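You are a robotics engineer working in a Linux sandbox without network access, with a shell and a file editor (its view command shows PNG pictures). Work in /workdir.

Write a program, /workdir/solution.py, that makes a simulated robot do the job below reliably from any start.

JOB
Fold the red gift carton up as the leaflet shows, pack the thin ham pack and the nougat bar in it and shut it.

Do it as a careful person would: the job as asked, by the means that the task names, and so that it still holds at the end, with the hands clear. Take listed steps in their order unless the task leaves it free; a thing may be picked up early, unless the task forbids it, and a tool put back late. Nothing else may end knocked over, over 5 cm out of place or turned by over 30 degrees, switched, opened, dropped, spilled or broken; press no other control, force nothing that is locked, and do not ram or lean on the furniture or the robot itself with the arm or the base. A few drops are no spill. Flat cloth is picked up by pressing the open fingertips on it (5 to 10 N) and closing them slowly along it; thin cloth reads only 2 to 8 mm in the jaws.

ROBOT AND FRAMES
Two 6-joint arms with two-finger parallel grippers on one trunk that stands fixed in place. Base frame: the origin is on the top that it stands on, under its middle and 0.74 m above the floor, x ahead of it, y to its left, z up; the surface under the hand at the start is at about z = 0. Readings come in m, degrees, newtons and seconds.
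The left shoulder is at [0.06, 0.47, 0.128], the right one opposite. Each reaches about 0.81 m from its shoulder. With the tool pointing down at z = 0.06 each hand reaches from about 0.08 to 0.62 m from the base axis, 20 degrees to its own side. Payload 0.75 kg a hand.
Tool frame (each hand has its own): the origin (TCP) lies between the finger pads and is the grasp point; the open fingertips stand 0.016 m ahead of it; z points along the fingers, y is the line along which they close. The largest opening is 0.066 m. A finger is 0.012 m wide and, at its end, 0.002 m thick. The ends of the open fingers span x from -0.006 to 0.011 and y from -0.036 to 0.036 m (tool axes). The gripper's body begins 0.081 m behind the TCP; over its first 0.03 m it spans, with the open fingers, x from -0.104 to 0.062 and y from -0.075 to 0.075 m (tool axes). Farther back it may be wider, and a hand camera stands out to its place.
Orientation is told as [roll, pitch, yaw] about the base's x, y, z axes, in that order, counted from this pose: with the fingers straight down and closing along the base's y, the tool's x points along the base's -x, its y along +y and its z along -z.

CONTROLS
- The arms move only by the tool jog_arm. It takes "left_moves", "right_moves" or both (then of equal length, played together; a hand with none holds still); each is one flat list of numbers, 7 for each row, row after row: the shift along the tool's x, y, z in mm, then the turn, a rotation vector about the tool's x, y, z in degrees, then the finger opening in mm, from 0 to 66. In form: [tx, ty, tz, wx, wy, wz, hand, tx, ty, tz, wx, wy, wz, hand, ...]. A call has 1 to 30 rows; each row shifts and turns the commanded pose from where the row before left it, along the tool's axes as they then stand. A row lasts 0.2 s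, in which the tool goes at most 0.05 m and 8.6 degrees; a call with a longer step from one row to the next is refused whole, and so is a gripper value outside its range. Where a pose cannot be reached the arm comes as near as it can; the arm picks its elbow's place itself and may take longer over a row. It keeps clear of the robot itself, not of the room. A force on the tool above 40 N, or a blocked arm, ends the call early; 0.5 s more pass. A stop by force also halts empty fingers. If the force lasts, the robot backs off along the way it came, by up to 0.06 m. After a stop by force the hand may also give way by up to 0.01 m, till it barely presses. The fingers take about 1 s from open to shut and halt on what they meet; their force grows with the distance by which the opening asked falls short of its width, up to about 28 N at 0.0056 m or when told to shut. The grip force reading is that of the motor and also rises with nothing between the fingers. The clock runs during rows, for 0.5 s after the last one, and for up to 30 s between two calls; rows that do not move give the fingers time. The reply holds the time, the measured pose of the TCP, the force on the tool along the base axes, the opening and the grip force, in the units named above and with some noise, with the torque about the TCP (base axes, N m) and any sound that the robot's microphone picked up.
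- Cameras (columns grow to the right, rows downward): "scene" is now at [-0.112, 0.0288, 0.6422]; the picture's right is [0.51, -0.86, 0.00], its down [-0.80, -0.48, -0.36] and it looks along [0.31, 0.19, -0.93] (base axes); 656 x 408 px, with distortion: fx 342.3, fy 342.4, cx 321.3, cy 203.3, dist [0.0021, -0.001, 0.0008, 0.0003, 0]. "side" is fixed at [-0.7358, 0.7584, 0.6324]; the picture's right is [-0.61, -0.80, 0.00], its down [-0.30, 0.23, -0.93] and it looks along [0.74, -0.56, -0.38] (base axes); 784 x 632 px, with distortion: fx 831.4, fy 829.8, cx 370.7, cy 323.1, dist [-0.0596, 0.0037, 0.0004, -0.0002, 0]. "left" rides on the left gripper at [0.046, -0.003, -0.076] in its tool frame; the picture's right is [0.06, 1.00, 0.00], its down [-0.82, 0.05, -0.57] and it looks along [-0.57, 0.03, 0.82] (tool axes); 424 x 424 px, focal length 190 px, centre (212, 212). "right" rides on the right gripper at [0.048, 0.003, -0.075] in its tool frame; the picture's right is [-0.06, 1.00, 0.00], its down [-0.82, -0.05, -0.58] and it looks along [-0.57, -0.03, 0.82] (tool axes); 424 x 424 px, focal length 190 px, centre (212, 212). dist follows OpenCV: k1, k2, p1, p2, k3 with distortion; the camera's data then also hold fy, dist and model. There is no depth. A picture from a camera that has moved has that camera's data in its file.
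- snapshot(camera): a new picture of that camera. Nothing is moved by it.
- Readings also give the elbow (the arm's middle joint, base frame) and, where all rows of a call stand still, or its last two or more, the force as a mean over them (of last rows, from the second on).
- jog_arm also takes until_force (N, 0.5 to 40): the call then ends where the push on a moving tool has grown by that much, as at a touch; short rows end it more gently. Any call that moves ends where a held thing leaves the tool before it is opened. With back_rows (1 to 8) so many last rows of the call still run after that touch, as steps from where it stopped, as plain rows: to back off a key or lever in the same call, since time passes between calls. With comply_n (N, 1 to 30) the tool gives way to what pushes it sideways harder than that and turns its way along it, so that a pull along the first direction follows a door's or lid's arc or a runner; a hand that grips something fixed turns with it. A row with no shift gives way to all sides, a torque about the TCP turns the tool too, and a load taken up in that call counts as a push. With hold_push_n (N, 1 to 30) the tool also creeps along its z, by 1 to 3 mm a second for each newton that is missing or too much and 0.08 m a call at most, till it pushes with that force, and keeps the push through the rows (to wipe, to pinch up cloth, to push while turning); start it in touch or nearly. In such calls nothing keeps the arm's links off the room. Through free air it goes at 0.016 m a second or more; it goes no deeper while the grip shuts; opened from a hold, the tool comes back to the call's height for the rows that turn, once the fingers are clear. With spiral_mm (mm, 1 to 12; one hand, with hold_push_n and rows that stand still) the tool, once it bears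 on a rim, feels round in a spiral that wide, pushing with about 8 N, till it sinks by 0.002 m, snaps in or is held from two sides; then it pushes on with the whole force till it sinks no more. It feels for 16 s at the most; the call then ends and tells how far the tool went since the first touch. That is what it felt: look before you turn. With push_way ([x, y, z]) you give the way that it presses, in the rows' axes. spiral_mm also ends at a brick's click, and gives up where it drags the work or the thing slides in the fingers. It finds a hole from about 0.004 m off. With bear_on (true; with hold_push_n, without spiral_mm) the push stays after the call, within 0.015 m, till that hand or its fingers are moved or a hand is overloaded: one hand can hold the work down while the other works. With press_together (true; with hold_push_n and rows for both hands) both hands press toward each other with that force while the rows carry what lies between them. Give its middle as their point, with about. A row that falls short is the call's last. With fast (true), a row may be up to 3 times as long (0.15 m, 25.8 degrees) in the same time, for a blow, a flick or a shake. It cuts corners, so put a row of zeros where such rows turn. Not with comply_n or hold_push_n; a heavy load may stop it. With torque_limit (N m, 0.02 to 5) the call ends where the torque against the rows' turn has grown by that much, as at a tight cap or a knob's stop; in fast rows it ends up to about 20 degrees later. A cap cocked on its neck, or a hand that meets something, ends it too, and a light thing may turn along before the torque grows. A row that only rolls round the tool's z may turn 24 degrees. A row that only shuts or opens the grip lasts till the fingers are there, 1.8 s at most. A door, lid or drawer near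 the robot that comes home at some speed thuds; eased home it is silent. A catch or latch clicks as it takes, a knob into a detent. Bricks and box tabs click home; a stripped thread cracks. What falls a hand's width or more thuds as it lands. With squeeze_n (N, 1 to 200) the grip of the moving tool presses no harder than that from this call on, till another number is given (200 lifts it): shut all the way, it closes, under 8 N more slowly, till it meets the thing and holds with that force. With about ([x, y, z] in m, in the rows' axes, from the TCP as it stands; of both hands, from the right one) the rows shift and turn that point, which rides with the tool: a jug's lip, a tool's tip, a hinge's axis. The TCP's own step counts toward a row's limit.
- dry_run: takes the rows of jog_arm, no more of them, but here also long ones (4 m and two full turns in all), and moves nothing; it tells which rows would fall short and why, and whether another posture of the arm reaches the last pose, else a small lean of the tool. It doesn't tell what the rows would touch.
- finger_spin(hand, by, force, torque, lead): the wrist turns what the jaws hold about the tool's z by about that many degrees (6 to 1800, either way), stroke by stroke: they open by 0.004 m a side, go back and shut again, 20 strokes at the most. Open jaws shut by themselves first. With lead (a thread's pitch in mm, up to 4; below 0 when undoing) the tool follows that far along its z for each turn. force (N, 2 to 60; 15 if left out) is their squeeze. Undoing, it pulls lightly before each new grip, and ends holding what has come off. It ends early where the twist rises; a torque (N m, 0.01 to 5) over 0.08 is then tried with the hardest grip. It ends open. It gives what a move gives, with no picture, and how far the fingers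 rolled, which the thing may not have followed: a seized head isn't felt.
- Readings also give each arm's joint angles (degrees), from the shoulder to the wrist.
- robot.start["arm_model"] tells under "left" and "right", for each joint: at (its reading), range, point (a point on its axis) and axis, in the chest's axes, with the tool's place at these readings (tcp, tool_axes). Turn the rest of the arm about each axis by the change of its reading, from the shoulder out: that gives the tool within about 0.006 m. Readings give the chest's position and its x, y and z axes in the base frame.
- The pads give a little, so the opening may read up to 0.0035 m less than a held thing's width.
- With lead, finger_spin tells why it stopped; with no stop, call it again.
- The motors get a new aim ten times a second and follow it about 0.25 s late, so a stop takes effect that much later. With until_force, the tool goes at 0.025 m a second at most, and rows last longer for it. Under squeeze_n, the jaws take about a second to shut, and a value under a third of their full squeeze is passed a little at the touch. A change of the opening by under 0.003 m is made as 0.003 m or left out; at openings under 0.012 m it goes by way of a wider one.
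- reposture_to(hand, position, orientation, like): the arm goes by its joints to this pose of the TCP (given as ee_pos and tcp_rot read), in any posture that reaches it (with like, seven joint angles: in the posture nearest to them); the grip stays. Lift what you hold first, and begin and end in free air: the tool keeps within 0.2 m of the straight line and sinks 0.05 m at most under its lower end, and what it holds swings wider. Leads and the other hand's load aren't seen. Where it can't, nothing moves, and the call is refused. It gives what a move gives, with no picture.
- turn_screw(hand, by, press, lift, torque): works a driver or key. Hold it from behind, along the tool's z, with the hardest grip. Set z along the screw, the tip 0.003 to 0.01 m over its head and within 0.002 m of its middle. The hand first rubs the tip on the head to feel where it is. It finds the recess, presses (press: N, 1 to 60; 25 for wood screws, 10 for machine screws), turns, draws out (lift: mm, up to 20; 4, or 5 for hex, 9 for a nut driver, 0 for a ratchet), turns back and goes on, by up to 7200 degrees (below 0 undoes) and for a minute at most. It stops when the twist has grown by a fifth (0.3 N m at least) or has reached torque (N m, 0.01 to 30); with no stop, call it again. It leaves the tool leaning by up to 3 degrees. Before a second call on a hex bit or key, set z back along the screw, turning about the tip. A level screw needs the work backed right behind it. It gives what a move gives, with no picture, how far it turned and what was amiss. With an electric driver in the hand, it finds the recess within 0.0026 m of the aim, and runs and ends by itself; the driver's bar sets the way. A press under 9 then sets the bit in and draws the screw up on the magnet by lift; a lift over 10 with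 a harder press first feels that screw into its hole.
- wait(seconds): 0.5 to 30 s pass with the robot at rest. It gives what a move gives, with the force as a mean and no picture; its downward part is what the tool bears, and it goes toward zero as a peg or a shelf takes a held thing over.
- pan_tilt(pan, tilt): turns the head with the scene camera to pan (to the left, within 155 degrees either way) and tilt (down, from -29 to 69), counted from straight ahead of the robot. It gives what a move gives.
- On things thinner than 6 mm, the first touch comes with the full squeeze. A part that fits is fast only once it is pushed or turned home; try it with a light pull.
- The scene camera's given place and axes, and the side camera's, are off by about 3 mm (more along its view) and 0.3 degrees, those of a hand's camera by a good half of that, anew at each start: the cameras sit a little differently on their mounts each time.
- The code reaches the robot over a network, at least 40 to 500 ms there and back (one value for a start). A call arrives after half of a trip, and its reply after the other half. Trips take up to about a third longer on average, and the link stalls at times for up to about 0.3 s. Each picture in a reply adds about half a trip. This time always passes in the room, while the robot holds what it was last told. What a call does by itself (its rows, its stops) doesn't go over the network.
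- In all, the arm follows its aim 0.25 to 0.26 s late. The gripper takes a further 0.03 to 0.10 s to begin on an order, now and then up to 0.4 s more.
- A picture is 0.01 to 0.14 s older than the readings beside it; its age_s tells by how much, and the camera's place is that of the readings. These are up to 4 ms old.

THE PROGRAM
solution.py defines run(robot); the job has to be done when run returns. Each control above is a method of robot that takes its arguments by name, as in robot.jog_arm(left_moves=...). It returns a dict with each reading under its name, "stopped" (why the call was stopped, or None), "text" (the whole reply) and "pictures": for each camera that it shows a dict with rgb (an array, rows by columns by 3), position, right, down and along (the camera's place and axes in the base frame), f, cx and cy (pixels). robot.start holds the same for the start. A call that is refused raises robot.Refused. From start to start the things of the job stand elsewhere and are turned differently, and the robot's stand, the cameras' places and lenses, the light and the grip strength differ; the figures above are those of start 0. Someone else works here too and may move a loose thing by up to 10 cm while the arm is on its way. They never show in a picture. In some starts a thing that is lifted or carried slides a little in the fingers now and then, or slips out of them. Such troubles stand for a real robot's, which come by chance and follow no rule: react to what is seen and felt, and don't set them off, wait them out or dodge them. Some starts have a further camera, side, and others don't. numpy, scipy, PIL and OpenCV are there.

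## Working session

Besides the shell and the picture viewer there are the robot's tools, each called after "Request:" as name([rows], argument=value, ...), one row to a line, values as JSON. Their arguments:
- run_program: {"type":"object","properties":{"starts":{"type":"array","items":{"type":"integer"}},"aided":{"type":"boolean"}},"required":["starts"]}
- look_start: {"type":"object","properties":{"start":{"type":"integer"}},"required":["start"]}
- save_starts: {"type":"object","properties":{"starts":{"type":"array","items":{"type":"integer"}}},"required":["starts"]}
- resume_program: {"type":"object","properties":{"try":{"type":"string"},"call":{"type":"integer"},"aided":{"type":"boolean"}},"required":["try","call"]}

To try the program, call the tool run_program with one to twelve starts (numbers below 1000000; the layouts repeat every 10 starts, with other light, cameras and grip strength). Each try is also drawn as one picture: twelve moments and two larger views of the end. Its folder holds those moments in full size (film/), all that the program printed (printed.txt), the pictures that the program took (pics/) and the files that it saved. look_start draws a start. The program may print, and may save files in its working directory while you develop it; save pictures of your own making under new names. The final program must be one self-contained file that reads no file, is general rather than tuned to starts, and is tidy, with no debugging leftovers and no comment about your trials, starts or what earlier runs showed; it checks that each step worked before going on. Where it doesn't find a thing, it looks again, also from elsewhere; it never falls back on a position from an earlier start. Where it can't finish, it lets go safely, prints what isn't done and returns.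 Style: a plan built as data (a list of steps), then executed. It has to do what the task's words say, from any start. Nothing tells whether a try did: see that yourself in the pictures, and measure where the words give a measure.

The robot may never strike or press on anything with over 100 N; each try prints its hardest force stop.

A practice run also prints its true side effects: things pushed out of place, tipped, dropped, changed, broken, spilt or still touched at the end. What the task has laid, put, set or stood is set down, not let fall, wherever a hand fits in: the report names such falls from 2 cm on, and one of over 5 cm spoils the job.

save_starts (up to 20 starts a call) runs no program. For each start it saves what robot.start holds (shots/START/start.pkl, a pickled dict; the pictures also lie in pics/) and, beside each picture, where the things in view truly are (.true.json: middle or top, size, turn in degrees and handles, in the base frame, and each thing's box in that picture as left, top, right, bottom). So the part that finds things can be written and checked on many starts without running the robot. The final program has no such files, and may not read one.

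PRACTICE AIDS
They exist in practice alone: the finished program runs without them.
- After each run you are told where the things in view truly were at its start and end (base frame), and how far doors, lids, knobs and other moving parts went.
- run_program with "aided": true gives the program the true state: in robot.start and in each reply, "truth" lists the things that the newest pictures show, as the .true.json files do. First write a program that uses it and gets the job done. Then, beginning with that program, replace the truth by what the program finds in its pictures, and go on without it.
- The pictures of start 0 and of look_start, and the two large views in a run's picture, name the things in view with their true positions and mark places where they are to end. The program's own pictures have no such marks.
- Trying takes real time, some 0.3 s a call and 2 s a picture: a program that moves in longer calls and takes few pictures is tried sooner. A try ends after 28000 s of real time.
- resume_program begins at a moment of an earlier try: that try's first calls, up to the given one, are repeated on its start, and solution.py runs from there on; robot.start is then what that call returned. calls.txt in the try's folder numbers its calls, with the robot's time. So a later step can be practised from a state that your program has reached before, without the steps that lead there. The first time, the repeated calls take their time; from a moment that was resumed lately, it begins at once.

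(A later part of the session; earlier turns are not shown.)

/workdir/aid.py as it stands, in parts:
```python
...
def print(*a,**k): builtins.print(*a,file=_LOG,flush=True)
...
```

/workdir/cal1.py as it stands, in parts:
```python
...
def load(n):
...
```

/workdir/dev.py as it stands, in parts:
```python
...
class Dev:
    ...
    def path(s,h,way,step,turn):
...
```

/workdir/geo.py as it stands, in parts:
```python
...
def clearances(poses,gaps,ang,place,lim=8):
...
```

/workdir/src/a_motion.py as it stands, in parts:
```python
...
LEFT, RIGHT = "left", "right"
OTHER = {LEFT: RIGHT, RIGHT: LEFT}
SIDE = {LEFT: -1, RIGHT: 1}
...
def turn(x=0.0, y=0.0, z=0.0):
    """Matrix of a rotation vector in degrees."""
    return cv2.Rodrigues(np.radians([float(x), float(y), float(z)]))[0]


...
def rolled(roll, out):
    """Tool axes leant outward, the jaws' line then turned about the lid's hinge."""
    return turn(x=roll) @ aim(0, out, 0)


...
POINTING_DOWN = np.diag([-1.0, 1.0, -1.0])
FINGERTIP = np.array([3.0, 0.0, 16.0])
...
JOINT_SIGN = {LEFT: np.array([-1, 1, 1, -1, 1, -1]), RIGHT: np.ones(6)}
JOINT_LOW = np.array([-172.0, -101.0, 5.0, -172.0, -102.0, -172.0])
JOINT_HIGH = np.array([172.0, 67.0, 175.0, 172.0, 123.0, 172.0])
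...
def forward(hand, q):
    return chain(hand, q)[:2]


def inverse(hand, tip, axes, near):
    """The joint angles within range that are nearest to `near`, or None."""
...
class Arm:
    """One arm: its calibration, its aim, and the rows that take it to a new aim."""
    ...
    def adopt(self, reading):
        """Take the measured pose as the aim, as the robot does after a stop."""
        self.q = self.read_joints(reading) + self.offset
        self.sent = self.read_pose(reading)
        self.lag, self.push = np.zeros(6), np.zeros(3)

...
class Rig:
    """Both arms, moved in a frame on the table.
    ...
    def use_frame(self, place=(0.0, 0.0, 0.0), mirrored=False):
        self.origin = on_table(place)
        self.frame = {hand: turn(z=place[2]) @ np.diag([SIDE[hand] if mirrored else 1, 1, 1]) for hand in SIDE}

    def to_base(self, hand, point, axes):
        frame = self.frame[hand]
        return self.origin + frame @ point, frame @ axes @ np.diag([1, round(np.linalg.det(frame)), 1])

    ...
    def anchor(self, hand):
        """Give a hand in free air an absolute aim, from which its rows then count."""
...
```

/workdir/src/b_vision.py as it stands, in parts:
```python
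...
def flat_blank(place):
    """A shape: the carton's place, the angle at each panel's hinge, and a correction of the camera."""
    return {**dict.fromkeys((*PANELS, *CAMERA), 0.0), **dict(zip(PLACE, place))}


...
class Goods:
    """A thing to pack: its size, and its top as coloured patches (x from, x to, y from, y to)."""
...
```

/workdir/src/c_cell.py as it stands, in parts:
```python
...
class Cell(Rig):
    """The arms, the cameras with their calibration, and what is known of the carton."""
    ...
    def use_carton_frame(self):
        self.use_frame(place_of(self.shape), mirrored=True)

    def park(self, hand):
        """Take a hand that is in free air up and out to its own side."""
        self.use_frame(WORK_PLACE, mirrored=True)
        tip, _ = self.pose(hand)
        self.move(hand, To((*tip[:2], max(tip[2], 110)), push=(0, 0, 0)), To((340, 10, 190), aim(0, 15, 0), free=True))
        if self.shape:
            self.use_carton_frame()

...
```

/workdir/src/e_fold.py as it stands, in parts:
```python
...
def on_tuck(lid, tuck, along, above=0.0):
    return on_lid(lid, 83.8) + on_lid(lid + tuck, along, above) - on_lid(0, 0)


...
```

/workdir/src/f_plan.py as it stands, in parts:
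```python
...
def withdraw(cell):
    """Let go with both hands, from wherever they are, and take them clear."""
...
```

```bash
cd /workdir && cat geo.py lib.py aid.py res.py crop.py mk.sh last.sh mont.py
```

```text
"kinematic stand-in with clearances:  python geo.py [start] [-v]"
import sys,pickle,json,runpy,os,numpy as np,cv2
from scipy.spatial import cKDTree, ConvexHull
exec(open('/workdir/src/a_motion.py').read())
def box(x,y,z): return np.array([[a,b,c] for a in x for b in y for c in z],float)
def grip_parts(w):
    P={}
    for s,n in ((1,'fingerA'),(-1,'fingerB')):
        P[n]=np.vstack([box((-3,9),(s*w/2,s*(w/2+1.5)),(16,)),box((-22,22),(s*(w/2+4.2),s*(w/2+25)),(-35,)),box((-28,26),(s*(w/2+5.3),s*(w/2+25)),(-48,)),box((-26,16),(s*(w/2+5.3),s*(w/2+25)),(-70,))])
    P['rail']=box((-26,16),(-76,76),(-96,-70)); P['cam']=box((30,63),(-21,21),(-100,-68)); P['motor']=box((-40,12),(-20,20),(-132,-96)); P['dummy']=box((-116,-60),(-21,21),(-136,-95)); P['wrist']=box((-30,30),(-30,30),(-215,-132))
    return {k:v-FINGERTIP for k,v in P.items()}
_c={}
def cloud(V,step=3.):
    key=(V.round(1).tobytes(),step)
    if key not in _c:
        out=[]
        for a,b,c in V[ConvexHull(V,qhull_options='QJ').simplices]:
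            n=int(max(np.linalg.norm(b-a),np.linalg.norm(c-a),np.linalg.norm(c-b))/step)+1; i,j=np.mgrid[:n+1,:n+1]; m=i+j<=n
            out.append(a+np.outer(i[m]/n,b-a)+np.outer(j[m]/n,c-a))
        P=np.vstack(out); _c[key]=P[np.unique((P/step*1.3).round(),axis=0,return_index=True)[1]]
    return _c[key]
PAN=[('floor',None,None,None,[(-85.6,-43.5),(85.6,-43.5),(85.6,43.5),(-85.6,43.5)]),
 ('F','floor',(0,-43.5),(-1,0),[(-82.3,-43.5),(-82.3,-96.3),(82.3,-96.3),(82.3,-43.5)]),('B','floor',(0,43.5),(1,0),[(-82.3,43.5),(-82.3,96.5),(82.3,96.5),(82.3,43.5)]),
 ('lid','B',(0,96.5),(1,0),[(-74.3,96.5),(-74.3,180.3),(74.3,180.3),(74.3,96.5)]),('tuck','lid',(0,180.3),(1,0),[(-70,180.3),(-69,210),(-63,223),(-55,227),(55,227),(63,223),(69,210),(70,180.3)])]
for s,n in ((-1,'L'),(1,'R')):
    m=lambda P:[(s*x,y) for x,y in P]; ear=[(82.3,47),(118,47),(122.5,52),(122,80),(98,94),(82.3,96.3)]
    PAN+=[(n+'fe','F',(s*82.3,0),(0,-s),m([(x,-y) for x,y in ear])),(n+'be','B',(s*82.3,0),(0,-s),m(ear)),(n+'o','floor',(s*85.6,0),(0,-s),m([(85.6,-45),(138.7,-45),(138.7,45),(85.6,45)])),
     (n+'t',n+'o',(s*138.7,0),(0,-s),m([(138.7,-41),(145.5,-41),(145.5,41),(138.7,41)])),(n+'i',n+'t',(s*145.5,0),(0,-s),m([(145.5,-41),(197,-38),(197,38),(145.5,41)])),
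     (n+'w','lid',(s*74.3,0),(0,-s),m([(74.3,99),(85,101),(100,113),(112,128),(118,140),(118,160),(74.3,175)]))]
def carton(ang,place):
    T={None:(turn(z=place[2]),np.array([place[0],place[1],0.]))}; out={}
    for n,par,piv,ax,poly in PAN:
        R,t=T[par]
        if piv: r=turn(*(np.r_[ax,0]*ang.get(n,0))); p=np.r_[piv,1.5]; R,t=R@r,t+R@(p-r@p)
        T[n]=R,t; out[n]=(np.array([[x,y,z] for x,y in poly for z in (0,3.)]),R,t)
    return out
def depth(V,P):
    "signed distance bound of points P to hull V"
    key=V.round(1).tobytes()
    if key not in _c: _c[key]=np.unique(ConvexHull(V).equations.round(4),axis=0)
    E=_c[key]; return (P@E[:,:3].T+E[:,3]).max(1).min()
def clearances(poses,gaps,ang,place,lim=8):
    out={}; G={}
    for h,(p,R) in poses.items(): G[h]={k:(V,cloud(V,2. if k[0]=='f' else 6.)@R.T+p) for k,V in grip_parts(round(gaps[h]/2)*2).items()}
    C=carton(ang,place)
    for h in G:
        for k,(V,P) in G[h].items():
            n=h[0]+'.'+k; out[n,'table']=P[:,2].min(); out[n,'post']=(np.hypot(P[:,0]+P[:,2]*.15,P[:,1])-np.where(P[:,2]<80,52,25)).min()
            for m,(W,R,t) in C.items():
                Q=(P-t)@R
                if np.all(Q.min(0)<W.max(0)+lim) and np.all(Q.max(0)>W.min(0)-lim): out[n,m]=depth(W,Q)
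    if len(G)==2:
        p,R=poses[RIGHT]
        for k,(V,P) in G[LEFT].items():
            Q=(P-p)@R
            for m,(W,_) in G[RIGHT].items():
                if np.all(Q.min(0)<W.max(0)+30) and np.all(Q.max(0)>W.min(0)-30): out['l.'+k,'r.'+m]=depth(W,Q)-15
    return {k:v for k,v in out.items() if v<lim}
def draw(poses,gaps,ang,place,views=((0,89),(0,0),(90,0),(35,30)),size=330,scale=.75):
    F=[]; Rc=turn(z=place[2]); c=np.array([place[0],place[1],0])
    for m,(W,R,t) in carton(ang,place).items(): F.append((W@R.T+t,(60,60,220)))
    for h,(p,R) in poses.items():
        for k,V in grip_parts(gaps[h]).items(): F.append((V@R.T+p,(200,120,60) if h==LEFT else (60,160,60)))
    ims=[]
    for az,el in views:
        im=np.full((size,size,3),255,np.uint8); M=turn(x=el-90)@turn(z=-az); T=[]
        for V,col in F:
            U=((V-c)@Rc-[0,20,80])@M.T; H=ConvexHull(U,qhull_options='QJ')
            T+=[(U[s],col,e) for s,e in zip(H.simplices,H.equations) if e[2]>0]
        zb=np.full((size,size),-1e9)
        for U,col,e in T:
            m=np.zeros((size,size),np.uint8); cv2.fillConvexPoly(m,np.c_[size/2+U[:,0]*scale,size/2-U[:,1]*scale].round().astype(np.int32),1); y,x=np.nonzero(m)
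            z=np.clip(-(e[0]*(x-size/2)/scale+e[1]*(size/2-y)/scale+e[3])/max(e[2],1e-3),U[:,2].min(),U[:,2].max()); k=z>zb[y,x]; zb[y[k],x[k]]=z[k]; im[y[k],x[k]]=np.array(col)*(.65+.35*(e[:3]@[.4,.6,.7]))
        ims.append(im)
    return np.hstack(ims)
class Refused(Exception): pass
class Mock:
    Refused=Refused
    def __init__(s,n):
        s.start=pickle.load(open(f'/workdir/shots/{n}/start.pkl','rb')); T={}
        for c in ('scene','left','right','side'):
            for t in json.load(open(f'/workdir/shots/{n}/pics/000_{c}.true.json'))['things']: T[t['name']]=t
        s.start['truth']=list(T.values()); s.t=0; s.n=0; s.angles={}; s.frames=[]; s.rig=None
        s.q={h:np.delete(s.start[h+'_joint angles'],2)*JOINT_SIGN[h] for h in SIDE}; s.o={h:66. for h in SIDE}; s.cmd={h:forward(h,s.q[h]) for h in SIDE}
    def rep(s):
        s.n+=1; r=dict(stopped=None,text='',pictures={},time_s=round(s.t,1))
        for h in SIDE:
            q=s.rig.arms[h].q-s.rig.arms[h].offset if s.rig else s.q[h]; p,R=forward(h,q); r[h+'_ee_pos']=list((p-R@FINGERTIP)/1000); r[h+'_tcp_rot']=list(Rotation.from_matrix(R@POINTING_DOWN).as_euler('xyz',degrees=True))
            r[h+'_wrist_force']=[0,0,0];r[h+'_wrist_torque']=[0,0,0];r[h+'_gripper_width']=s.o[h]/1000;r[h+'_gripper_force']=0
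            r[h+'_joint angles']=list(np.insert(q*JOINT_SIGN[h],2,0))
        return r
    def jog_arm(s,left_moves=None,right_moves=None,**k):
        for h,m in ((LEFT,left_moves),(RIGHT,right_moves)):
            if m is None: continue
            m=np.reshape(m,(-1,7)); assert len(m)<=30
            for row in m:
                assert np.linalg.norm(row[:3])<=50 and np.linalg.norm(row[3:6])<=8.6 and 0<=row[6]<=66.2,(h,row)
                p,R=s.cmd[h]; R2=R@turn(*row[3:6]); s.cmd[h]=(p-R@FINGERTIP+R@row[:3]+R2@FINGERTIP,R2); q=inverse(h,*s.cmd[h],s.q[h])
                if q is None: print('   CMD UNREACHABLE',h,s.cmd[h][0].round())
                else: s.q[h]=q
                s.o[h]=row[6]
        s.t+=.7+.2*len(left_moves or right_moves)/7; return s.rep()
    def reposture_to(s,hand,position,orientation,like=None):
        R=Rotation.from_euler('xyz',orientation,degrees=True).as_matrix()@POINTING_DOWN; s.cmd[hand]=(np.array(position)*1000+R@FINGERTIP,R); return s.rep()
    def snapshot(s,camera): s.t+=.4; return dict(pictures={camera:s.start['pictures'][camera]},truth=s.start['truth'])
    def pan_tilt(s,**k): return s.rep()
    def wait(s,seconds): s.t+=seconds; return s.rep()
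def main():
    os.makedirs('/tmp/mock',exist_ok=True); os.chdir('/tmp/mock'); args=[a for a in sys.argv[1:] if a[0]!='-']
    m=Mock(int(args[0]) if args else 0); G={}; exec(compile(open('/workdir/solution.py').read(),'solution.py','exec'),G)
    trace={LEFT:[],RIGHT:[]}; rf=G['Arm'].rows_for; mv=G['Rig'].move; shots=[]
    def rows_for(a,*x): r=rf(a,*x); trace[a.hand]+=[(a.q,a.gap)]*len(r); return r
    def move(rig,ways,**k):
        m.rig=rig; [v.clear() for v in trace.values()]; now={h:[(a.q,a.gap)] for h,a in rig.arms.items()}; mv(rig,ways,**k)
        f=sys._getframe(1)
        while f.f_code.co_name=='move': f=f.f_back
        tr={h:now[h]+trace[h] for h in now}; n=max(map(len,tr.values())); worst={}
        place=rig.place
        a1=dict(m.angles); a0=getattr(m,'prev',a1); m.prev=a1
        for i in list(range(1,n,2))+[n-1]:
            S={h:tr[h][min(i,len(tr[h])-1)] for h in tr}; P={h:forward(h,S[h][0]) for h in S}; W={h:S[h][1] for h in S}
            ang={k:a0.get(k,0)+(a1[k]-a0.get(k,0))*i/(n-1) for k in a1}
            if '-q' not in sys.argv:
                for k,v in clearances(P,W,ang,place).items():
                    if v<worst.get(k,(99,))[0]: worst[k]=(v,i)
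        skip=lambda k,v: 'finger' in k[0] and not k[1].startswith('r.') and k[1]!='post' and '-f' not in sys.argv
        o=' '.join(f'{a}/{b}:{v:.0f}@{i}' for (a,b),(v,i) in worst.items() if not skip((a,b),v) and (a[0]+'x' in {h[0]+'x' for h in ways} or b.startswith('r.')) and (v<5 or '-a' in sys.argv or b.startswith('r.')))
        if o or '-v' in sys.argv: print(f'{f.f_code.co_name}:{f.f_lineno-G["Dev"].assume.__code__.co_firstlineno-1} n={n-1}',o,*([f'{h[0]}{S[h][0].round().astype(int)}' for h in ways] if '-v' in sys.argv else []))
        shots.append((P,W,a1,place))
    G['Arm'].rows_for=rows_for; G['Rig'].move=move
    try: G['run'](m); print('mock ok',m.n,'calls',round(m.t),'s')
    except Exception as e:
        import traceback; tb=traceback.extract_tb(e.__traceback__); print('MOCK FAIL',[(f.name,f.lineno-G["Dev"].assume.__code__.co_firstlineno-1) for f in tb[1:5]],repr(e))
    pickle.dump(shots,open('/workdir/v/shots.pkl','wb'))
if __name__=='__main__': main()
import pickle,json,sys,time,glob,os
for f_ in sorted(glob.glob('/workdir/src/[ab]_*.py')): exec(compile(open(f_).read(),f_,'exec'))
np.set_printoptions(precision=1,suppress=True,linewidth=200)
def shot(n):
    T={}
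    for c in ('scene','left','right','side'):
        try:
            for t in json.load(open(f'/workdir/shots/{n}/pics/000_{c}.true.json'))['things']: T[t['name']]=t
        except FileNotFoundError: pass
    return pickle.load(open(f'/workdir/shots/{n}/start.pkl','rb')),T
def tplace(t): return np.array([t['centre'][0]*1000,t['centre'][1]*1000,t['yaw']])
def diff(a,b): d=a-b; d[2]=wrap(d[2]); return d
def overlay(shape,pic,zoom=3,half=None):
    p=corrected(pic,shape); im=cv2.resize(np.clip(pic.rgb[...,::-1],0,255).astype(np.uint8),None,fx=zoom,fy=zoom,interpolation=cv2.INTER_CUBIC)
    ch,nm,ed,_=find_edges(shape,pic,2); P=p.project(np.concatenate(faces(shape,p,RIMS))[:,0])
    for f in faces(shape,p,{n:np.array(v[3]) for n,v in PANELS.items()}): cv2.polylines(im,[((p.project(f)+.5)*zoom*8-4).astype(np.int32)],True,(255,200,0),1,cv2.LINE_AA,3)
    for e in ed: cv2.circle(im,tuple(((e+.5)*zoom).astype(int)),1,(0,255,0),-1)
    if half: c=(p.project(np.array([shape['x'],shape['y'],50.]))+.5)*zoom; im=cv2.getRectSubPix(im,(2*half[0],2*half[1]),tuple(c))
    return im
def tile(ims,cols,f='/workdir/v/m.png'):
    h=max(i.shape[0] for i in ims); w=max(i.shape[1] for i in ims); M=np.zeros(((len(ims)+cols-1)//cols*h,cols*w,3),np.uint8)
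    for k,i in enumerate(ims): M[k//cols*h:k//cols*h+i.shape[0],k%cols*w:k%cols*w+i.shape[1]]=i
    cv2.imwrite(f,M)


# ================= DEV AIDS
import builtins, pickle, sys
_LOG=open('log.txt','w')
def print(*a,**k): builtins.print(*a,file=_LOG,flush=True)
np.set_printoptions(precision=1,suppress=True,linewidth=200)
SHORT={'front wall':'F','back wall':'B','lid':'lid','tuck flap':'tuck'}
for s_ in ('left','right'):
    for n_,k_ in (('front ear','fe'),('back ear','be'),('outer wall','o'),('wall top','t'),('inner wall','i'),('lid wing','w')): SHORT[s_+' '+n_]=s_[0].upper()+k_
OFF0={LEFT:np.array([1.4,.1,-.05,-2,2.2,3.4]),RIGHT:np.array([-.15,.27,-.22,.77,-.3,.8])}
class Dev(Rig):
    def __init__(s,robot,resume=False):
        super().__init__(robot); s.T={}; s.ang={}; s.place=None; s.calls=0
        for h,a in s.arms.items(): a.offset=OFF0[h]; a.adopt(s.reading)
        s.states={}
        if resume and 'STATE' in globals():
            import base64; arms,s.place,s.ang=pickle.loads(base64.b64decode(STATE))
            if type(robot).__name__=='Mock': robot.angles.update(s.ang); robot.rig=s; robot.cmd={h:arms[h]['sent'] for h in arms}; robot.q={h:arms[h]['q'] for h in arms}
            for h in arms: vars(s.arms[h]).update(arms[h])
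            s.use_frame(s.place,True); s.truth(('scene','side')); return
        if not resume: s.reading=robot.pan_tilt(pan=0,tilt=58)
        elif 'left_ee_pos' not in s.reading: s.pause(.5)
        for h in s.arms: s.anchor(h)
        s.look('start'); s.sync()
    def move(s,ways,**k):
        super().move(ways,**k); s.sound()
    def pause(s,t):
        super().pause(t); s.sound()
    def sound(s):
        s.states[s.reading['time_s']]=pickle.dumps(({h:dict(vars(a)) for h,a in s.arms.items()},s.place,s.ang)); pickle.dump(s.states,open('states.pkl','wb'))
        x=[l for l in s.reading['text'].split('\n') if l and not l.startswith(('left_','right_','chest','head','time_s')) and 'joints allow' not in l and 'stops so' not in l]
        if x: print('      !!',s.reading['time_s'],*x)
    def truth(s,cams=('scene',)):
        seen={}; s.pics={}
        for c in cams:
            r=s.robot.snapshot(camera=c); s.pics[c]=r['pictures'][c]; tr=r.get('truth') or []
            for t in tr: seen[t['name'].replace('red gift carton ','')]=t
        s.T.update(seen); return seen
    def look(s,tag='',cams=('scene','side'),hands=()):
        seen=s.truth(cams); o=''
        for n,k in SHORT.items():
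            if n in seen:
                a=seen[n]['now']
                if abs(a-s.ang.get(k,0))>.7: o+=f' {k}={a:.0f}'; s.ang[k]=a
        c=s.T['red gift carton']; pl=np.array([c['centre'][0]*1000,c['centre'][1]*1000,c['yaw']])
        if s.place is not None:
            d=np.r_[turn(z=-s.place[2])[:2,:2]@(pl-s.place)[:2],wrap(pl[2]-s.place[2])]
            if np.abs(d).max()>.9: o+=f' moved{d}'
        if c['tilt']>1: o+=f" tilt={c['tilt']}"
        for h in hands:
            a=s.arms[h]; tg=s.frame[h].T@(forward(h,a.q)[0]-s.origin)
            o+=f" |{h[0]} e{s.tip(h)-tg} F{s.frame[h].T@np.array(s.reading[h+'_wrist_force'])} w{s.width(h):.1f}"
        print(f"{tag} [{s.reading['time_s']}]{o}")
    def sync(s):
        c=s.T['red gift carton']; s.place=np.array([c['centre'][0]*1000,c['centre'][1]*1000,c['yaw']]); s.use_frame(s.place,True)
    def assume(s,**a):
        if type(s.robot).__name__=='Mock': s.robot.angles.update(a)
import sys,pickle,glob,base64
d=glob.glob(f'runs/{sys.argv[1]}*')[0]; t=[float(l.split()[1]) for l in open(d+'/calls.txt') if l.split()[0]==sys.argv[2]][0]
S=pickle.load(open(d+'/states.pkl','rb')); k=min(S,key=lambda k:abs(k-t)); assert abs(k-t)<.2,(k,t)
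print(f'STATE={base64.b64encode(S[k])!r}')
import cv2,sys,numpy as np,glob,json
"python crop.py run cam cols scale [first last]  -> v/m.png : crops round the carton"
run=sys.argv[1]; cam=sys.argv[2]; cols=int(sys.argv[3]); sc=float(sys.argv[4])
fs=sorted(glob.glob(f'runs/{run}*/pics/*_{cam}.png'),key=lambda f:int(f.split('/')[-1].split('_')[0]))
sel=sys.argv[5:]
if len(sel)==2 and int(sel[1])>int(sel[0]): fs=fs[int(sel[0]):int(sel[1])]
elif sel: fs=[fs[int(i)] for i in sel]
ims=[]
for f in fs:
    im=cv2.imread(f); j=json.load(open(f[:-4]+'.json'))
    if cam in('scene','side'):
        p=np.array([.315,0,.05])-j['position']; z=p@j['along']; u=j['cx']+j['f']*(p@j['right'])/z; v=j['cy']+j['f']*(p@j['down'])/z; w=int(j['f']*.2/z); h=int(w*.68)
        im=cv2.getRectSubPix(im,(2*w,2*h),(u,v))
    im=cv2.resize(im,None,fx=sc,fy=sc,interpolation=cv2.INTER_CUBIC); cv2.putText(im,f.split('/')[-1],(4,14),0,.45,(0,255,255),1); ims.append(im)
h=max(i.shape[0] for i in ims); w=max(i.shape[1] for i in ims); M=np.zeros(((len(ims)+cols-1)//cols*h,cols*w,3),np.uint8)
for k,i in enumerate(ims): M[k//cols*h:k//cols*h+i.shape[0],k%cols*w:k%cols*w+i.shape[1]]=i
cv2.imwrite('v/m.png',M); print(M.shape,len(fs))
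#!/bin/bash
cat "$@" > solution.py
#!/bin/bash
ls -d runs/*/ | sort | tail -${1:-1} | head -1
import cv2,sys,numpy as np
def mont(files,out,cols=3,scale=1.0,labels=True):
    ims=[cv2.imread(f) for f in files]
    ims=[cv2.resize(i,None,fx=scale,fy=scale,interpolation=cv2.INTER_CUBIC if scale>1 else cv2.INTER_AREA) for i in ims]
    h=max(i.shape[0] for i in ims); w=max(i.shape[1] for i in ims)
    rows=(len(ims)+cols-1)//cols
    M=np.zeros((rows*h,cols*w,3),np.uint8)
    for k,i in enumerate(ims):
        if labels: cv2.putText(i,'/'.join(files[k].split('/')[-3:]).replace('pics/','').replace('.png',''),(4,14),0,0.45,(0,255,255),1)
        M[k//cols*h:k//cols*h+i.shape[0],k%cols*w:k%cols*w+i.shape[1]]=i
    cv2.imwrite(out,M)
if __name__=='__main__':
    mont(sys.argv[4:],sys.argv[1],int(sys.argv[2]),float(sys.argv[3]))
```

```bash
cd /workdir && mkdir -p keep && cp geo.py keep/geo_old.py && python - <<'EOF'
s=open('geo.py').read()
head=s[:s.index('class Refused')]
head=head.replace('"kinematic stand-in with clearances:  python geo.py [start] [-v]"','"kinematic stand-in with clearances:  python geo.py [x y yaw] [-v -q -f -a] [from=N to=N]"')
head=head.replace("exec(open('/workdir/src/a_motion.py').read())","import glob\nfor f_ in sorted(glob.glob('/workdir/src/*.py')): exec(compile(open(f_).read(),os.path.basename(f_),'exec'))\nnp.set_printoptions(precision=1,suppress=True,linewidth=200)")
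new='''class Refused(Exception): pass
SHORT={'front':'F','back':'B','lid':'lid','tuck':'tuck'}
for s_ in ('left','right'):
    for n_,k_ in (('front ear','fe'),('back ear','be'),('outer wall','o'),('wall top','t'),('inner wall','i'),('wing','w')): SHORT[s_+' '+n_]=s_[0].upper()+k_
class Mock:
    Refused=Refused
    def __init__(s,n):
        s.start=pickle.load(open(f'/workdir/shots/{n}/start.pkl','rb')); s.t=0; s.n=0; s.rig=None; s.bad=[]
        s.q={h:np.delete(s.start[h+'_joint angles'],2)*JOINT_SIGN[h] for h in SIDE}; s.o={h:66. for h in SIDE}; s.cmd={h:forward(h,s.q[h]) for h in SIDE}; s.text=''
    def rep(s):
        s.n+=1; r=dict(stopped=None,text=s.text,pictures={},time_s=round(s.t,1))
        for h in SIDE:
            q=s.rig.arms[h].q-s.rig.arms[h].offset if s.rig else s.q[h]; p,R=forward(h,q); r[h+'_ee_pos']=list((p-R@FINGERTIP)/1000); r[h+'_tcp_rot']=list(Rotation.from_matrix(R@POINTING_DOWN).as_euler('xyz',degrees=True))
            r[h+'_wrist_force']=[0,0,0];r[h+'_wrist_torque']=[0,0,0];r[h+'_gripper_width']=s.o[h]/1000;r[h+'_gripper_force']=0
            r[h+'_joint angles']=list(np.insert(q*JOINT_SIGN[h],2,0))
        return r
    def jog_arm(s,left_moves=None,right_moves=None,**k):
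        for h,m in ((LEFT,left_moves),(RIGHT,right_moves)):
            if m is None: continue
            m=np.reshape(m,(-1,7)); assert len(m)<=30
            for row in m:
                assert np.linalg.norm(row[:3])<=50 and np.linalg.norm(row[3:6])<=8.6 and 0<=row[6]<=66.0001,(h,row)
                p,R=s.cmd[h]; R2=R@turn(*row[3:6]); s.cmd[h]=(p-R@FINGERTIP+R@row[:3]+R2@FINGERTIP,R2); q=inverse(h,*s.cmd[h],s.q[h])
                if q is None: s.bad.append((h,s.cmd[h][0].round()))
                else: s.q[h]=q
                s.o[h]=row[6]
        s.t+=.7+.2*len(left_moves or right_moves)/7; return s.rep()
    def reposture_to(s,hand,position,orientation,like=None):
        R=Rotation.from_euler('xyz',orientation,degrees=True).as_matrix()@POINTING_DOWN; s.cmd[hand]=(np.array(position)*1000+R@FINGERTIP,R); return s.rep()
    def snapshot(s,camera): s.t+=.4; return dict(pictures={camera:s.start['pictures'][camera]})
    def pan_tilt(s,**k): return s.rep()
    def wait(s,seconds): s.t+=seconds; return s.rep()
def where():
    f=sys._getframe(2); o=[]
    while f.f_code.co_filename.endswith(('_motion.py','_cell.py','_table.py','_fold.py','_plan.py')): o.append(f'{f.f_code.co_name}:{f.f_lineno}'); f=f.f_back
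    return '<'.join(o[:3])
_pt=Arm.poses_to; _mv=Rig.move
def simulate(place,first=6,last=99,clear=True,verbose=False,goods={'ham pack':(90,255,90),'nougat bar':(90,-255,90)},offs=None):
    m=Mock(0); cell=Cell(m); m.rig=cell; shots=[]; trace=[]; lim=np.full(6,999.)
    for h in SIDE:
        if offs is not None: cell.arms[h].offset=offs[h]; cell.arms[h].adopt(cell.reading)
    def look(s,loose=None,cameras=None): s.shape={**flat_blank(place),**s.folds}; s.use_carton_frame(); return s.shape
    Cell.look=look; G=globals(); G['check_grip']=lambda *a:None; G['lies_inside']=lambda *a:True; G['without_carton']=lambda c,p:p
    Cell.picture=lambda s,c:None
    Goods.find=lambda s,p,mid,reach,*a:(1,np.array(goods[s.name],float)) if reach!=30 else (0,None)
    cell.places={g:np.array(goods[g.name],float) for g in (HAM,NOUGAT)}
    def poses_to(a,*x):
        r=_pt(a,*x); qs=[]; q=a.q
        for p,R,g in r[::-1]:
            q_=inverse(a.hand,p,R,q); q=q if q_ is None else q_; qs.append((q,g,None))
        tip,ax=x[0],x[1]; trace.extend(qs[::-1]); return r
    real=Arm.command
    def command(a,q,push): trace.append((q.copy(),a.gap)); return real(a,q,push)
    def move(rig,hand,*ways,**k):
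        trace.clear(); before=(rig.arms[hand].q,rig.arms[hand].gap); Arm.command=command
        try: _mv(rig,hand,*ways,**k)
        finally: Arm.command=real
        tr=[before]+trace; n=len(tr); worst={}; w=where(); ang={SHORT[k]:v for k,v in rig.folds.items() if k in SHORT}; o=OTHER[hand]
        Q=np.array([t[0] for t in tr]); np.minimum(lim,np.minimum(Q-JOINT_LOW,JOINT_HIGH-Q).min(0),out=lim)
        for i in (list(range(1,n,2))+[n-1]) if clear else [n-1]:
            P={hand:forward(hand,tr[i][0]),o:forward(o,rig.arms[o].q)}; W={hand:tr[i][1],o:rig.arms[o].gap}
            if clear:
                for k,v in clearances(P,W,ang,place).items():
                    if v<worst.get(k,(99,))[0]: worst[k]=(v,i)
        free=any(x.free for x in ways)
        skip=lambda k: 'finger' in k[0] and not k[1].startswith('r.') and k[1]!='post' and '-f' not in sys.argv and not free
        out=' '.join(f'{a}/{b}:{v:.0f}@{i}' for (a,b),(v,i) in worst.items() if not skip((a,b)) and (a[0]==hand[0] or b.startswith('r.')) and (v<5 or '-a' in sys.argv or b.startswith('r.')))
        if out or verbose: print(f'  {len(shots)} {w} {hand[0]} n={n-1}{" free" if free else ""}',out,*([tr[-1][0].round().astype(int)] if verbose else []))
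        shots.append((P,W,ang,place))
    Rig.move=move
    cell.look()
    for h in SIDE: cell.anchor(h); cell.park(h)
    m.text='heard: click'; fails=[]
    for i,(name,action,args) in enumerate(PLAN):
        if first<=i<=last:
            t=m.t
            if clear: print(i,name)
            try: action(cell,0,*args)
            except Failed as e:
                import traceback; tb=traceback.extract_tb(e.__traceback__); fails.append((name,[f'{f.name}:{f.lineno}' for f in tb[1:3]],str(e)))
                if clear: print('   FAIL',fails[-1])
            if m.bad: fails.append((name,'cmd unreachable',m.bad[0])); m.bad=[]
    withdraw(cell)
    pickle.dump(shots,open('/workdir/v/shots.pkl','wb'))
    return fails,round(m.t),m.n,lim
if __name__=='__main__':
    a=[x for x in sys.argv[1:] if '=' not in x and not x[1:2].isalpha()]; kw=dict(x.split('=') for x in sys.argv[1:] if '=' in x)
    print(simulate(np.array(list(map(float,a))) if a else WORK_PLACE,int(kw.get('from',6)),int(kw.get('to',99)),'-q' not in sys.argv,'-v' in sys.argv))
'''
open('geo.py','w').write(head+new)
EOF
cat show.py; time python geo.py -q
```

```text
from geo import *
S=pickle.load(open('/workdir/v/shots.pkl','rb')); cv2.imwrite('/workdir/v/g.png',np.vstack([draw(*S[int(i)]) for i in sys.argv[1:]]))
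([('fold the tuck flap', ['fold_tuck:261', 'move:133'], 'the right hand has no straight way to [410. -25.  98.]')], 612, 177, array([86.3, 19.9, 24.2,  6.5, 19.4,  7.7]))
real	0m2.218s
user	0m2.108s
sys	0m0.128s
```

```bash
cd /workdir && time python geo.py 2>&1 | head -150; cat w3.py
```

```text
6 crease the back wall's hinge
7 raise the front wall
8 raise the back wall
  18 raise_back_wall:130 r n=34 free r.fingerB/tuck:-1@34
9 fold the right back ear in
  30 fold_ear:155 r n=28 free r.fingerA/Rbe:-1@21 r.fingerA/Ro:4@23
10 fold the right front ear in
  34 fold_ear:155 r n=23 free r.fingerB/Rfe:-1@17 r.fingerB/Ro:4@21
11 lift the right end flap
  38 lift_end_flap:174 r n=40 free r.fingerA/Ri:4@33 r.fingerB/table:-0@33 r.fingerB/Ri:0@40
12 close the right end
  43 hold:52<close_end:195 l n=12 l.rail/Lw:2@5
  44 close_end:197 r n=17 free r.fingerB/Ri:1@17
  49 close_end:205 r n=8 r.dummy/tuck:-1@7
  50 close_end:207 r n=8 r.dummy/tuck:-1@8
  51 close_end:208 r n=10 r.dummy/tuck:-1@1
  52 close_end:209 r n=15 r.dummy/tuck:-1@1
13 fold the left back ear in
  54 release:33<rest:37<hold:44 l n=10 l.rail/Lw:2@5
  57 hold:52<fold_ear:154 r n=15 r.cam/lid:2@9
  58 fold_ear:155 l n=28 free l.fingerB/Lbe:-1@23 l.fingerB/Lo:4@23
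14 fold the left front ear in
  62 fold_ear:155 l n=23 free l.fingerA/Lfe:-1@17 l.fingerA/Lo:4@21
  63 fold_ear:157 l n=9 l.rail/Lw:5@9 l.fingerB/r.rail:6@9
  64 fold_ear:160 l n=10 l.fingerB/r.rail:7@1
15 lift the left end flap
  66 lift_end_flap:174 l n=40 free l.fingerA/table:-0@33 l.fingerB/Li:4@33 l.fingerA/Li:0@40
16 close the left end
  69 release:33<hold:46<close_end:195 r n=13 r.cam/lid:1@5
  72 close_end:197 l n=17 free l.fingerA/Li:1@17
  74 close_end:201 l n=11 l.dummy/tuck:4@7
  75 close_end:203 l n=13 l.dummy/tuck:4@1
  77 close_end:205 l n=8 l.dummy/tuck:-1@8
  78 close_end:207 l n=8 l.dummy/tuck:-1@1
  79 close_end:208 l n=10 l.dummy/tuck:-1@1
  80 close_end:209 l n=15 l.dummy/tuck:-1@7
17 fold the left wing
  84 hold:52<fold_wing:229 r n=15 r.cam/lid:2@9
  87 fold_wing:234 l n=9 l.fingerB/r.rail:2@3
  88 fold_wing:237 l n=8 l.fingerB/r.rail:6@3
18 fold the right wing
  90 release:33<rest:37<hold:44 r n=13 r.cam/lid:4@5
  93 hold:52<fold_wing:229 l n=15 l.cam/lid:4@15
19 fold the tuck flap
  99 fold_tuck:260 r n=31 free r.fingerA/tuck:-0@31 r.fingerB/tuck:-1@31
   FAIL ('fold the tuck flap', ['fold_tuck:261', 'move:133'], 'the right hand has no straight way to [410. -25.  98.]')
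20 pack the ham
  100 release:33<pack:284 l n=13 l.cam/lid:4@5 l.cam/r.fingerB:6@7
  102 park:74<pack:285 r n=24 free r.fingerA/tuck:-1@3 r.fingerB/tuck:-1@1
  107 pack:298 l n=25 free l.rail/tuck:0@25
  108 pack:305 l n=7 l.rail/tuck:-1@1 l.rail/lid:-1@5 l.dummy/Rw:4@7
  109 let_go_of:72<pack:306 l n=4 l.rail/lid:-1@1 l.dummy/Rw:4@1
  110 pack:307 l n=6 l.rail/lid:-1@1 l.rail/tuck:-1@3
  111 pack:309 l n=8 l.rail/tuck:2@1
21 pack the nougat
  119 pack:298 r n=25 free r.rail/tuck:0@25
  120 pack:305 r n=5 r.rail/tuck:-1@1 r.rail/lid:-1@5
  121 let_go_of:72<pack:306 r n=4 r.rail/lid:-1@1 r.rail/tuck:-1@1
  122 pack:307 r n=5 r.rail/lid:-1@1 r.rail/tuck:-1@3
  123 pack:309 r n=8 r.rail/tuck:2@1
22 shut the lid
  129 shut_lid:334 r n=16 r.rail/tuck:-1@15 r.cam/tuck:-0@16
  130 shut_lid:335 r n=8 r.rail/tuck:-1@1 r.cam/tuck:-1@7
  131 shut_lid:336 r n=7 r.rail/tuck:-1@5 r.cam/tuck:-1@1
  132 shut_lid:337 r n=12 r.rail/tuck:-1@1
  134 shut_lid:339 r n=10 r.rail/tuck:-1@10
  137 shut_lid:341 r n=7 r.rail/lid:-1@3 r.rail/tuck:-1@5
  138 shut_lid:344 r n=10 r.rail/lid:-1@1 r.rail/tuck:-1@1
([('fold the tuck flap', ['fold_tuck:261', 'move:133'], 'the right hand has no straight way to [410. -25.  98.]')], 612, 177, array([86.3, 19.9, 24.2,  6.5, 19.4,  7.7]))
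def press_end(d,h,force=24,inward=0,x=74):
    d.move({h:[To((130,-50,100)),To((130,-40,100),aim(0,62,0),0,free=True),To((x,-5,70)),To((x,-5,59),speed=40),To(push=(0,0,-force))]})
    if inward: d.move({h:[To(push=(-inward,0,-force))]})
def centre(d,h): d.move({h:[To((130,-50,100)),To((100,-50,90),aim(90,23,-72),0,free=True),To((10,-12,72)),To((10,11,13)),To((10,12,3),speed=40),To(push=(0,0,-24))]})
def uncentre(d,h): let_go(d,h,To((12,-15,75)),To((140,-50,100)))
def rolled(roll,out): return turn(x=roll)@aim(0,out,0)
def wing(d,P,name,y0=41):
    def at(x,depth,push=(0,0,0),**k): return To((x,y0-depth,106),aim(0,68,0),jaw=FRONT,push=push,**k)
    d.move({P:[To((170,20,110),aim(0,68,0),48,free=True),at(150,-25),at(108,-23)]}); d.assume(**{name:90})
    d.move({P:[at(108,-8,speed=60),at(108,12,(0,-4,0),speed=40),at(102,28,(-2,-3,0),speed=40),at(86,35,(-3,-1,0),speed=50)]}); d.look('half '+name,hands=(P,)); d.assume(**{name:170})
    d.move({P:[at(68,31,(-3,1,0),speed=50),at(56,24,(-2,2,0),speed=50),at(52,15,speed=50),To((51,y0-4.5,106),gap=13,seconds=.8)]}); d.look('pinch '+name,hands=(P,))
    d.pause(4); d.assume(**{name:92})
    d.move({P:[at(56,22,gap=44,seconds=.8),at(125,22)]}); d.look('free')
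def on_lid(lid,s,lift=0): return np.array([44-s*sin(lid)+lift*cos(lid),54.5+s*cos(lid)+lift*sin(lid)])
def on_tuck(lid,tuck,r,lift=0): return on_lid(lid,83.8)+on_lid(lid+tuck,r,lift)-(44,54.5)
def set_tuck(d,P):
    def at(lid,tuck,r=14,**k): return To((25+.6*(r-14),*on_tuck(lid,tuck,r)),rolled(lid+tuck,35),**k)
    d.move({P:[To((140,20,150)),at(6,0,70,gap=40,free=True),at(6,0,speed=80),To(gap=0,seconds=1.2)]}); d.look('tuck held',hands=(P,)); d.assume(lid=-68,tuck=98)
    d.move({P:[at(6-74*u,98*u,speed=80) for u in np.linspace(.1,1,10)]}); d.look('bent',hands=(P,)); d.pause(4); d.assume(lid=-40,tuck=52)
    d.move({P:[*(at(-68+28*u,98-46*u,speed=80) for u in (.25,.5,.75,1)),To(gap=40,seconds=1),at(-40,52,70),To((140,20,190))]}); d.look('free')
def pack(d,h,name,level):
    t=d.T[name]; c=np.array(t['centre'])*1000; d.use_frame()
    home=-90*SIDE[h]; cam=home+(t['yaw']-home+90)%180-90
    if d.robot.__class__.__name__!='Mock' or 1: d.move({h:[To((*c[:2],110),aim(cam),66,free=True),To((*c[:2],25)),To((*c[:2],8),speed=50)]})
    d.move({h:[To(gap=0,seconds=2)]},squeeze_n=5); d.look('gripped',cams=('scene',h),hands=(h,))
    d.move({h:[To((*c[:2],110))]}); d.sync()
    d.move({h:[To((0,0,100),rolled(5,0),free=True),To((0,1,60)),To((0,2,level+13),speed=40)]}); d.look('lowered',hands=(h,),cams=('scene','side',h))
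    w=d.width(h); d.arms[h].gap=w+7; d.move({h:[To(seconds=.8),To((0,-3,100),speed=80)]},squeeze_n=200)
    d.move({h:[To((310,-50,130))]}); d.look('packed'); print('   ',d.frame[RIGHT].T@(np.array(d.T[name]['centre'])*1000-d.origin),d.T[name]['yaw']-d.place[2],d.T[name]['tilt'])
def shut(d,P,H):
    x=20
    def closing(lid,f,radial=0): return (0,-f*cos(lid)+radial*sin(lid),-f*sin(lid)-radial*cos(lid))
    def behind(lid,roll,out,gap,f=2.5,s=61,**k):
        p=on_lid(lid,s,2+6*sin(out)*abs(sin(lid-roll))) if lid>0 else on_lid(lid,83.8)+(4,-23)
        return To((x,*p),rolled(roll,out),gap,closing(lid,f),jaw=BACK,**k)
    def cage(lid,tuck,f,radial,r=26,s=60,out=15,**k):
        a,b=on_lid(lid,s,1.5),on_tuck(lid,tuck,r,1.5); roll=np.degrees(np.arctan2(*(a-b)[::-1])); m=(a+b)/2+6*sin(out)*np.array([-sin(roll),cos(roll)])
        return To((x,*m),rolled(roll,out),np.linalg.norm(a-b),closing(lid,f,radial),**k)
    d.move({P:[To((140,40,200),rolled(-25,40),0,free=True),To((x+50,120,170)),To((x,112,102),speed=80)]}); d.look('behind',hands=(P,)); d.assume(lid=52)
    d.move({P:[behind(a,min(-27,-a*.85),40-(a+28)*.3,0,speed=60) for a in range(-28,53,10)]}); d.look('52',hands=(P,))
    d.move({P:[behind(52,-46,15,50,seconds=1.6)]}); d.look('opened',hands=(P,)); d.assume(lid=49,tuck=65)
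    d.move({P:[cage(50,60,2.5,0,seconds=1.4)]}); d.look('caged',hands=(P,)); d.assume(lid=49,tuck=118)
    d.move({P:[cage(48,80,2.3,3,seconds=.8),cage(48,100,2.3,4.5,seconds=.8),cage(49,118,2.3,5,seconds=.8)]}); d.look('tucked',hands=(P,)); d.assume(lid=68)
    d.move({P:[cage(58,118,2.5,5,seconds=.8),cage(68,116,2.5,4.5,seconds=.8)]}); d.look('entered',hands=(P,)); d.assume(lid=72,tuck=104)
    d.move({P:[behind(70,20,15,48,3,seconds=1),behind(72,-12,15,48,3,seconds=1)]}); d.look('B off',hands=(P,H))
    d.move({H:[To(push=(0,0,0)),To((110,-5,80)),To((170,-30,110))]}); d.assume(lid=90,tuck=90)
    d.move({P:[behind(80,-12,15,48,4,speed=40),behind(90,-12,15,48,5,speed=40),To(push=(0,0,-12),seconds=.6)]}); d.look('pressed',hands=(P,)); d.pause(5)
    let_go(d,P,To((150,-30,130))); d.look('free'); d.pause(10); d.look('later')
real	0m26.285s
user	0m26.394s
sys	0m0.081s
```

```bash
cd /workdir && cat > /tmp/t5.py <<'EOF'
import sys; sys.path.insert(0,'/workdir')
from geo import *
m=Mock(0); cell=Cell(m)
for place in ((295,0,-90),(315,0,-83),(305,0,-86)):
    cell.use_frame(place,True)
    for hand in (RIGHT,LEFT):
      for out in (35,25,45):
        q=np.zeros(6); o=[]
        for lid,tuck in np.linspace((3,0),(-68,98),6):
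            q=inverse(hand,*cell.to_base(hand,np.array((25,*on_tuck(lid,tuck,14))),rolled(lid+tuck,out)),q if q is not None else np.zeros(6)); o.append(None if q is None else q[3:].round())
        print(place,hand,out,*o)
EOF
python /tmp/t5.py
```

```text
(295, 0, -90) right 35 [ 26.  49. -53.] [ 23.  45. -54.] [ 20.  40. -56.] [ 17.  33. -57.] [ 13.  26. -57.] [  8.  17. -55.]
(295, 0, -90) right 25 [ 14.  60. -42.] [ 10.  56. -42.] [  6.  51. -42.] [  1.  44. -41.] [ -5.  37. -38.] [-15.  30. -31.]
(295, 0, -90) right 45 [ 44.  40. -70.] [ 42.  37. -73.] [ 42.  32. -78.] [ 44.  27. -84.] [ 50.  21. -95.] [  65.   14. -114.]
(295, 0, -90) left 35 [-26.  49.  53.] [-23.  45.  54.] [-20.  40.  56.] [-17.  33.  57.] [-13.  26.  57.] [-8. 17. 55.]
(295, 0, -90) left 25 [-14.  60.  42.] [-10.  56.  42.] [-6. 51. 42.] [-1. 44. 41.] [ 5. 37. 38.] [15. 30. 31.]
(295, 0, -90) left 45 [-44.  40.  70.] [-42.  37.  73.] [-42.  32.  78.] [-44.  27.  84.] [-50.  21.  95.] [-65.  14. 114.]
(315, 0, -83) right 35 [ 30.  56. -63.] [ 28.  51. -65.] [ 26.  46. -68.] [ 25.  39. -71.] [ 25.  32. -74.] [ 26.  23. -79.]
(315, 0, -83) right 25 [ 18.  65. -52.] [ 14.  60. -53.] [ 11.  55. -54.] [  8.  48. -54.] [  4.  40. -54.] [ -2.  31. -51.]
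(315, 0, -83) right 45 [ 45.  49. -77.] [ 45.  46. -81.] [ 45.  41. -86.] [ 47.  36. -93.] [  52.   30. -103.] [  63.   24. -117.]
(315, 0, -83) left 35 [-22.  46.  45.] [-18.  42.  46.] [-14.  38.  46.] [-10.  32.  46.] [-3. 25. 43.] [ 8. 17. 35.]
(315, 0, -83) left 25 [-12.  58.  35.] [-7. 55. 35.] [-2. 50. 34.] [ 4. 45. 33.] [11. 38. 29.] [21. 32. 21.]
(315, 0, -83) left 45 [-40.  36.  62.] [-38.  33.  65.] [-37.  28.  68.] [-37.  23.  74.] [-41.  16.  82.] [-57.   9. 101.]
(305, 0, -86) right 35 [ 28.  52. -59.] [ 26.  48. -61.] [ 24.  43. -63.] [ 22.  36. -65.] [ 20.  29. -68.] [ 19.  20. -70.]
(305, 0, -86) right 25 [ 16.  62. -48.] [ 13.  58. -49.] [  9.  53. -49.] [  5.  46. -49.] [ -0.  38. -47.] [ -8.  30. -42.]
(305, 0, -86) right 45 [ 45.  45. -75.] [ 44.  42. -78.] [ 44.  37. -83.] [ 47.  32. -90.] [  52.   26. -100.] [  64.   19. -116.]
(305, 0, -86) left 35 [-24.  47.  48.] [-20.  43.  49.] [-17.  38.  50.] [-13.  32.  50.] [-8. 25. 49.] [ 1. 17. 43.]
(305, 0, -86) left 25 [-13.  59.  38.] [-8. 55. 38.] [-4. 50. 38.] [ 2. 44. 36.] [ 9. 38. 33.] [19. 31. 25.]
(305, 0, -86) left 45 [-42.  38.  66.] [-40.  34.  68.] [-39.  30.  73.] [-41.  24.  79.] [-46.  18.  88.] [-62.  11. 108.]
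```

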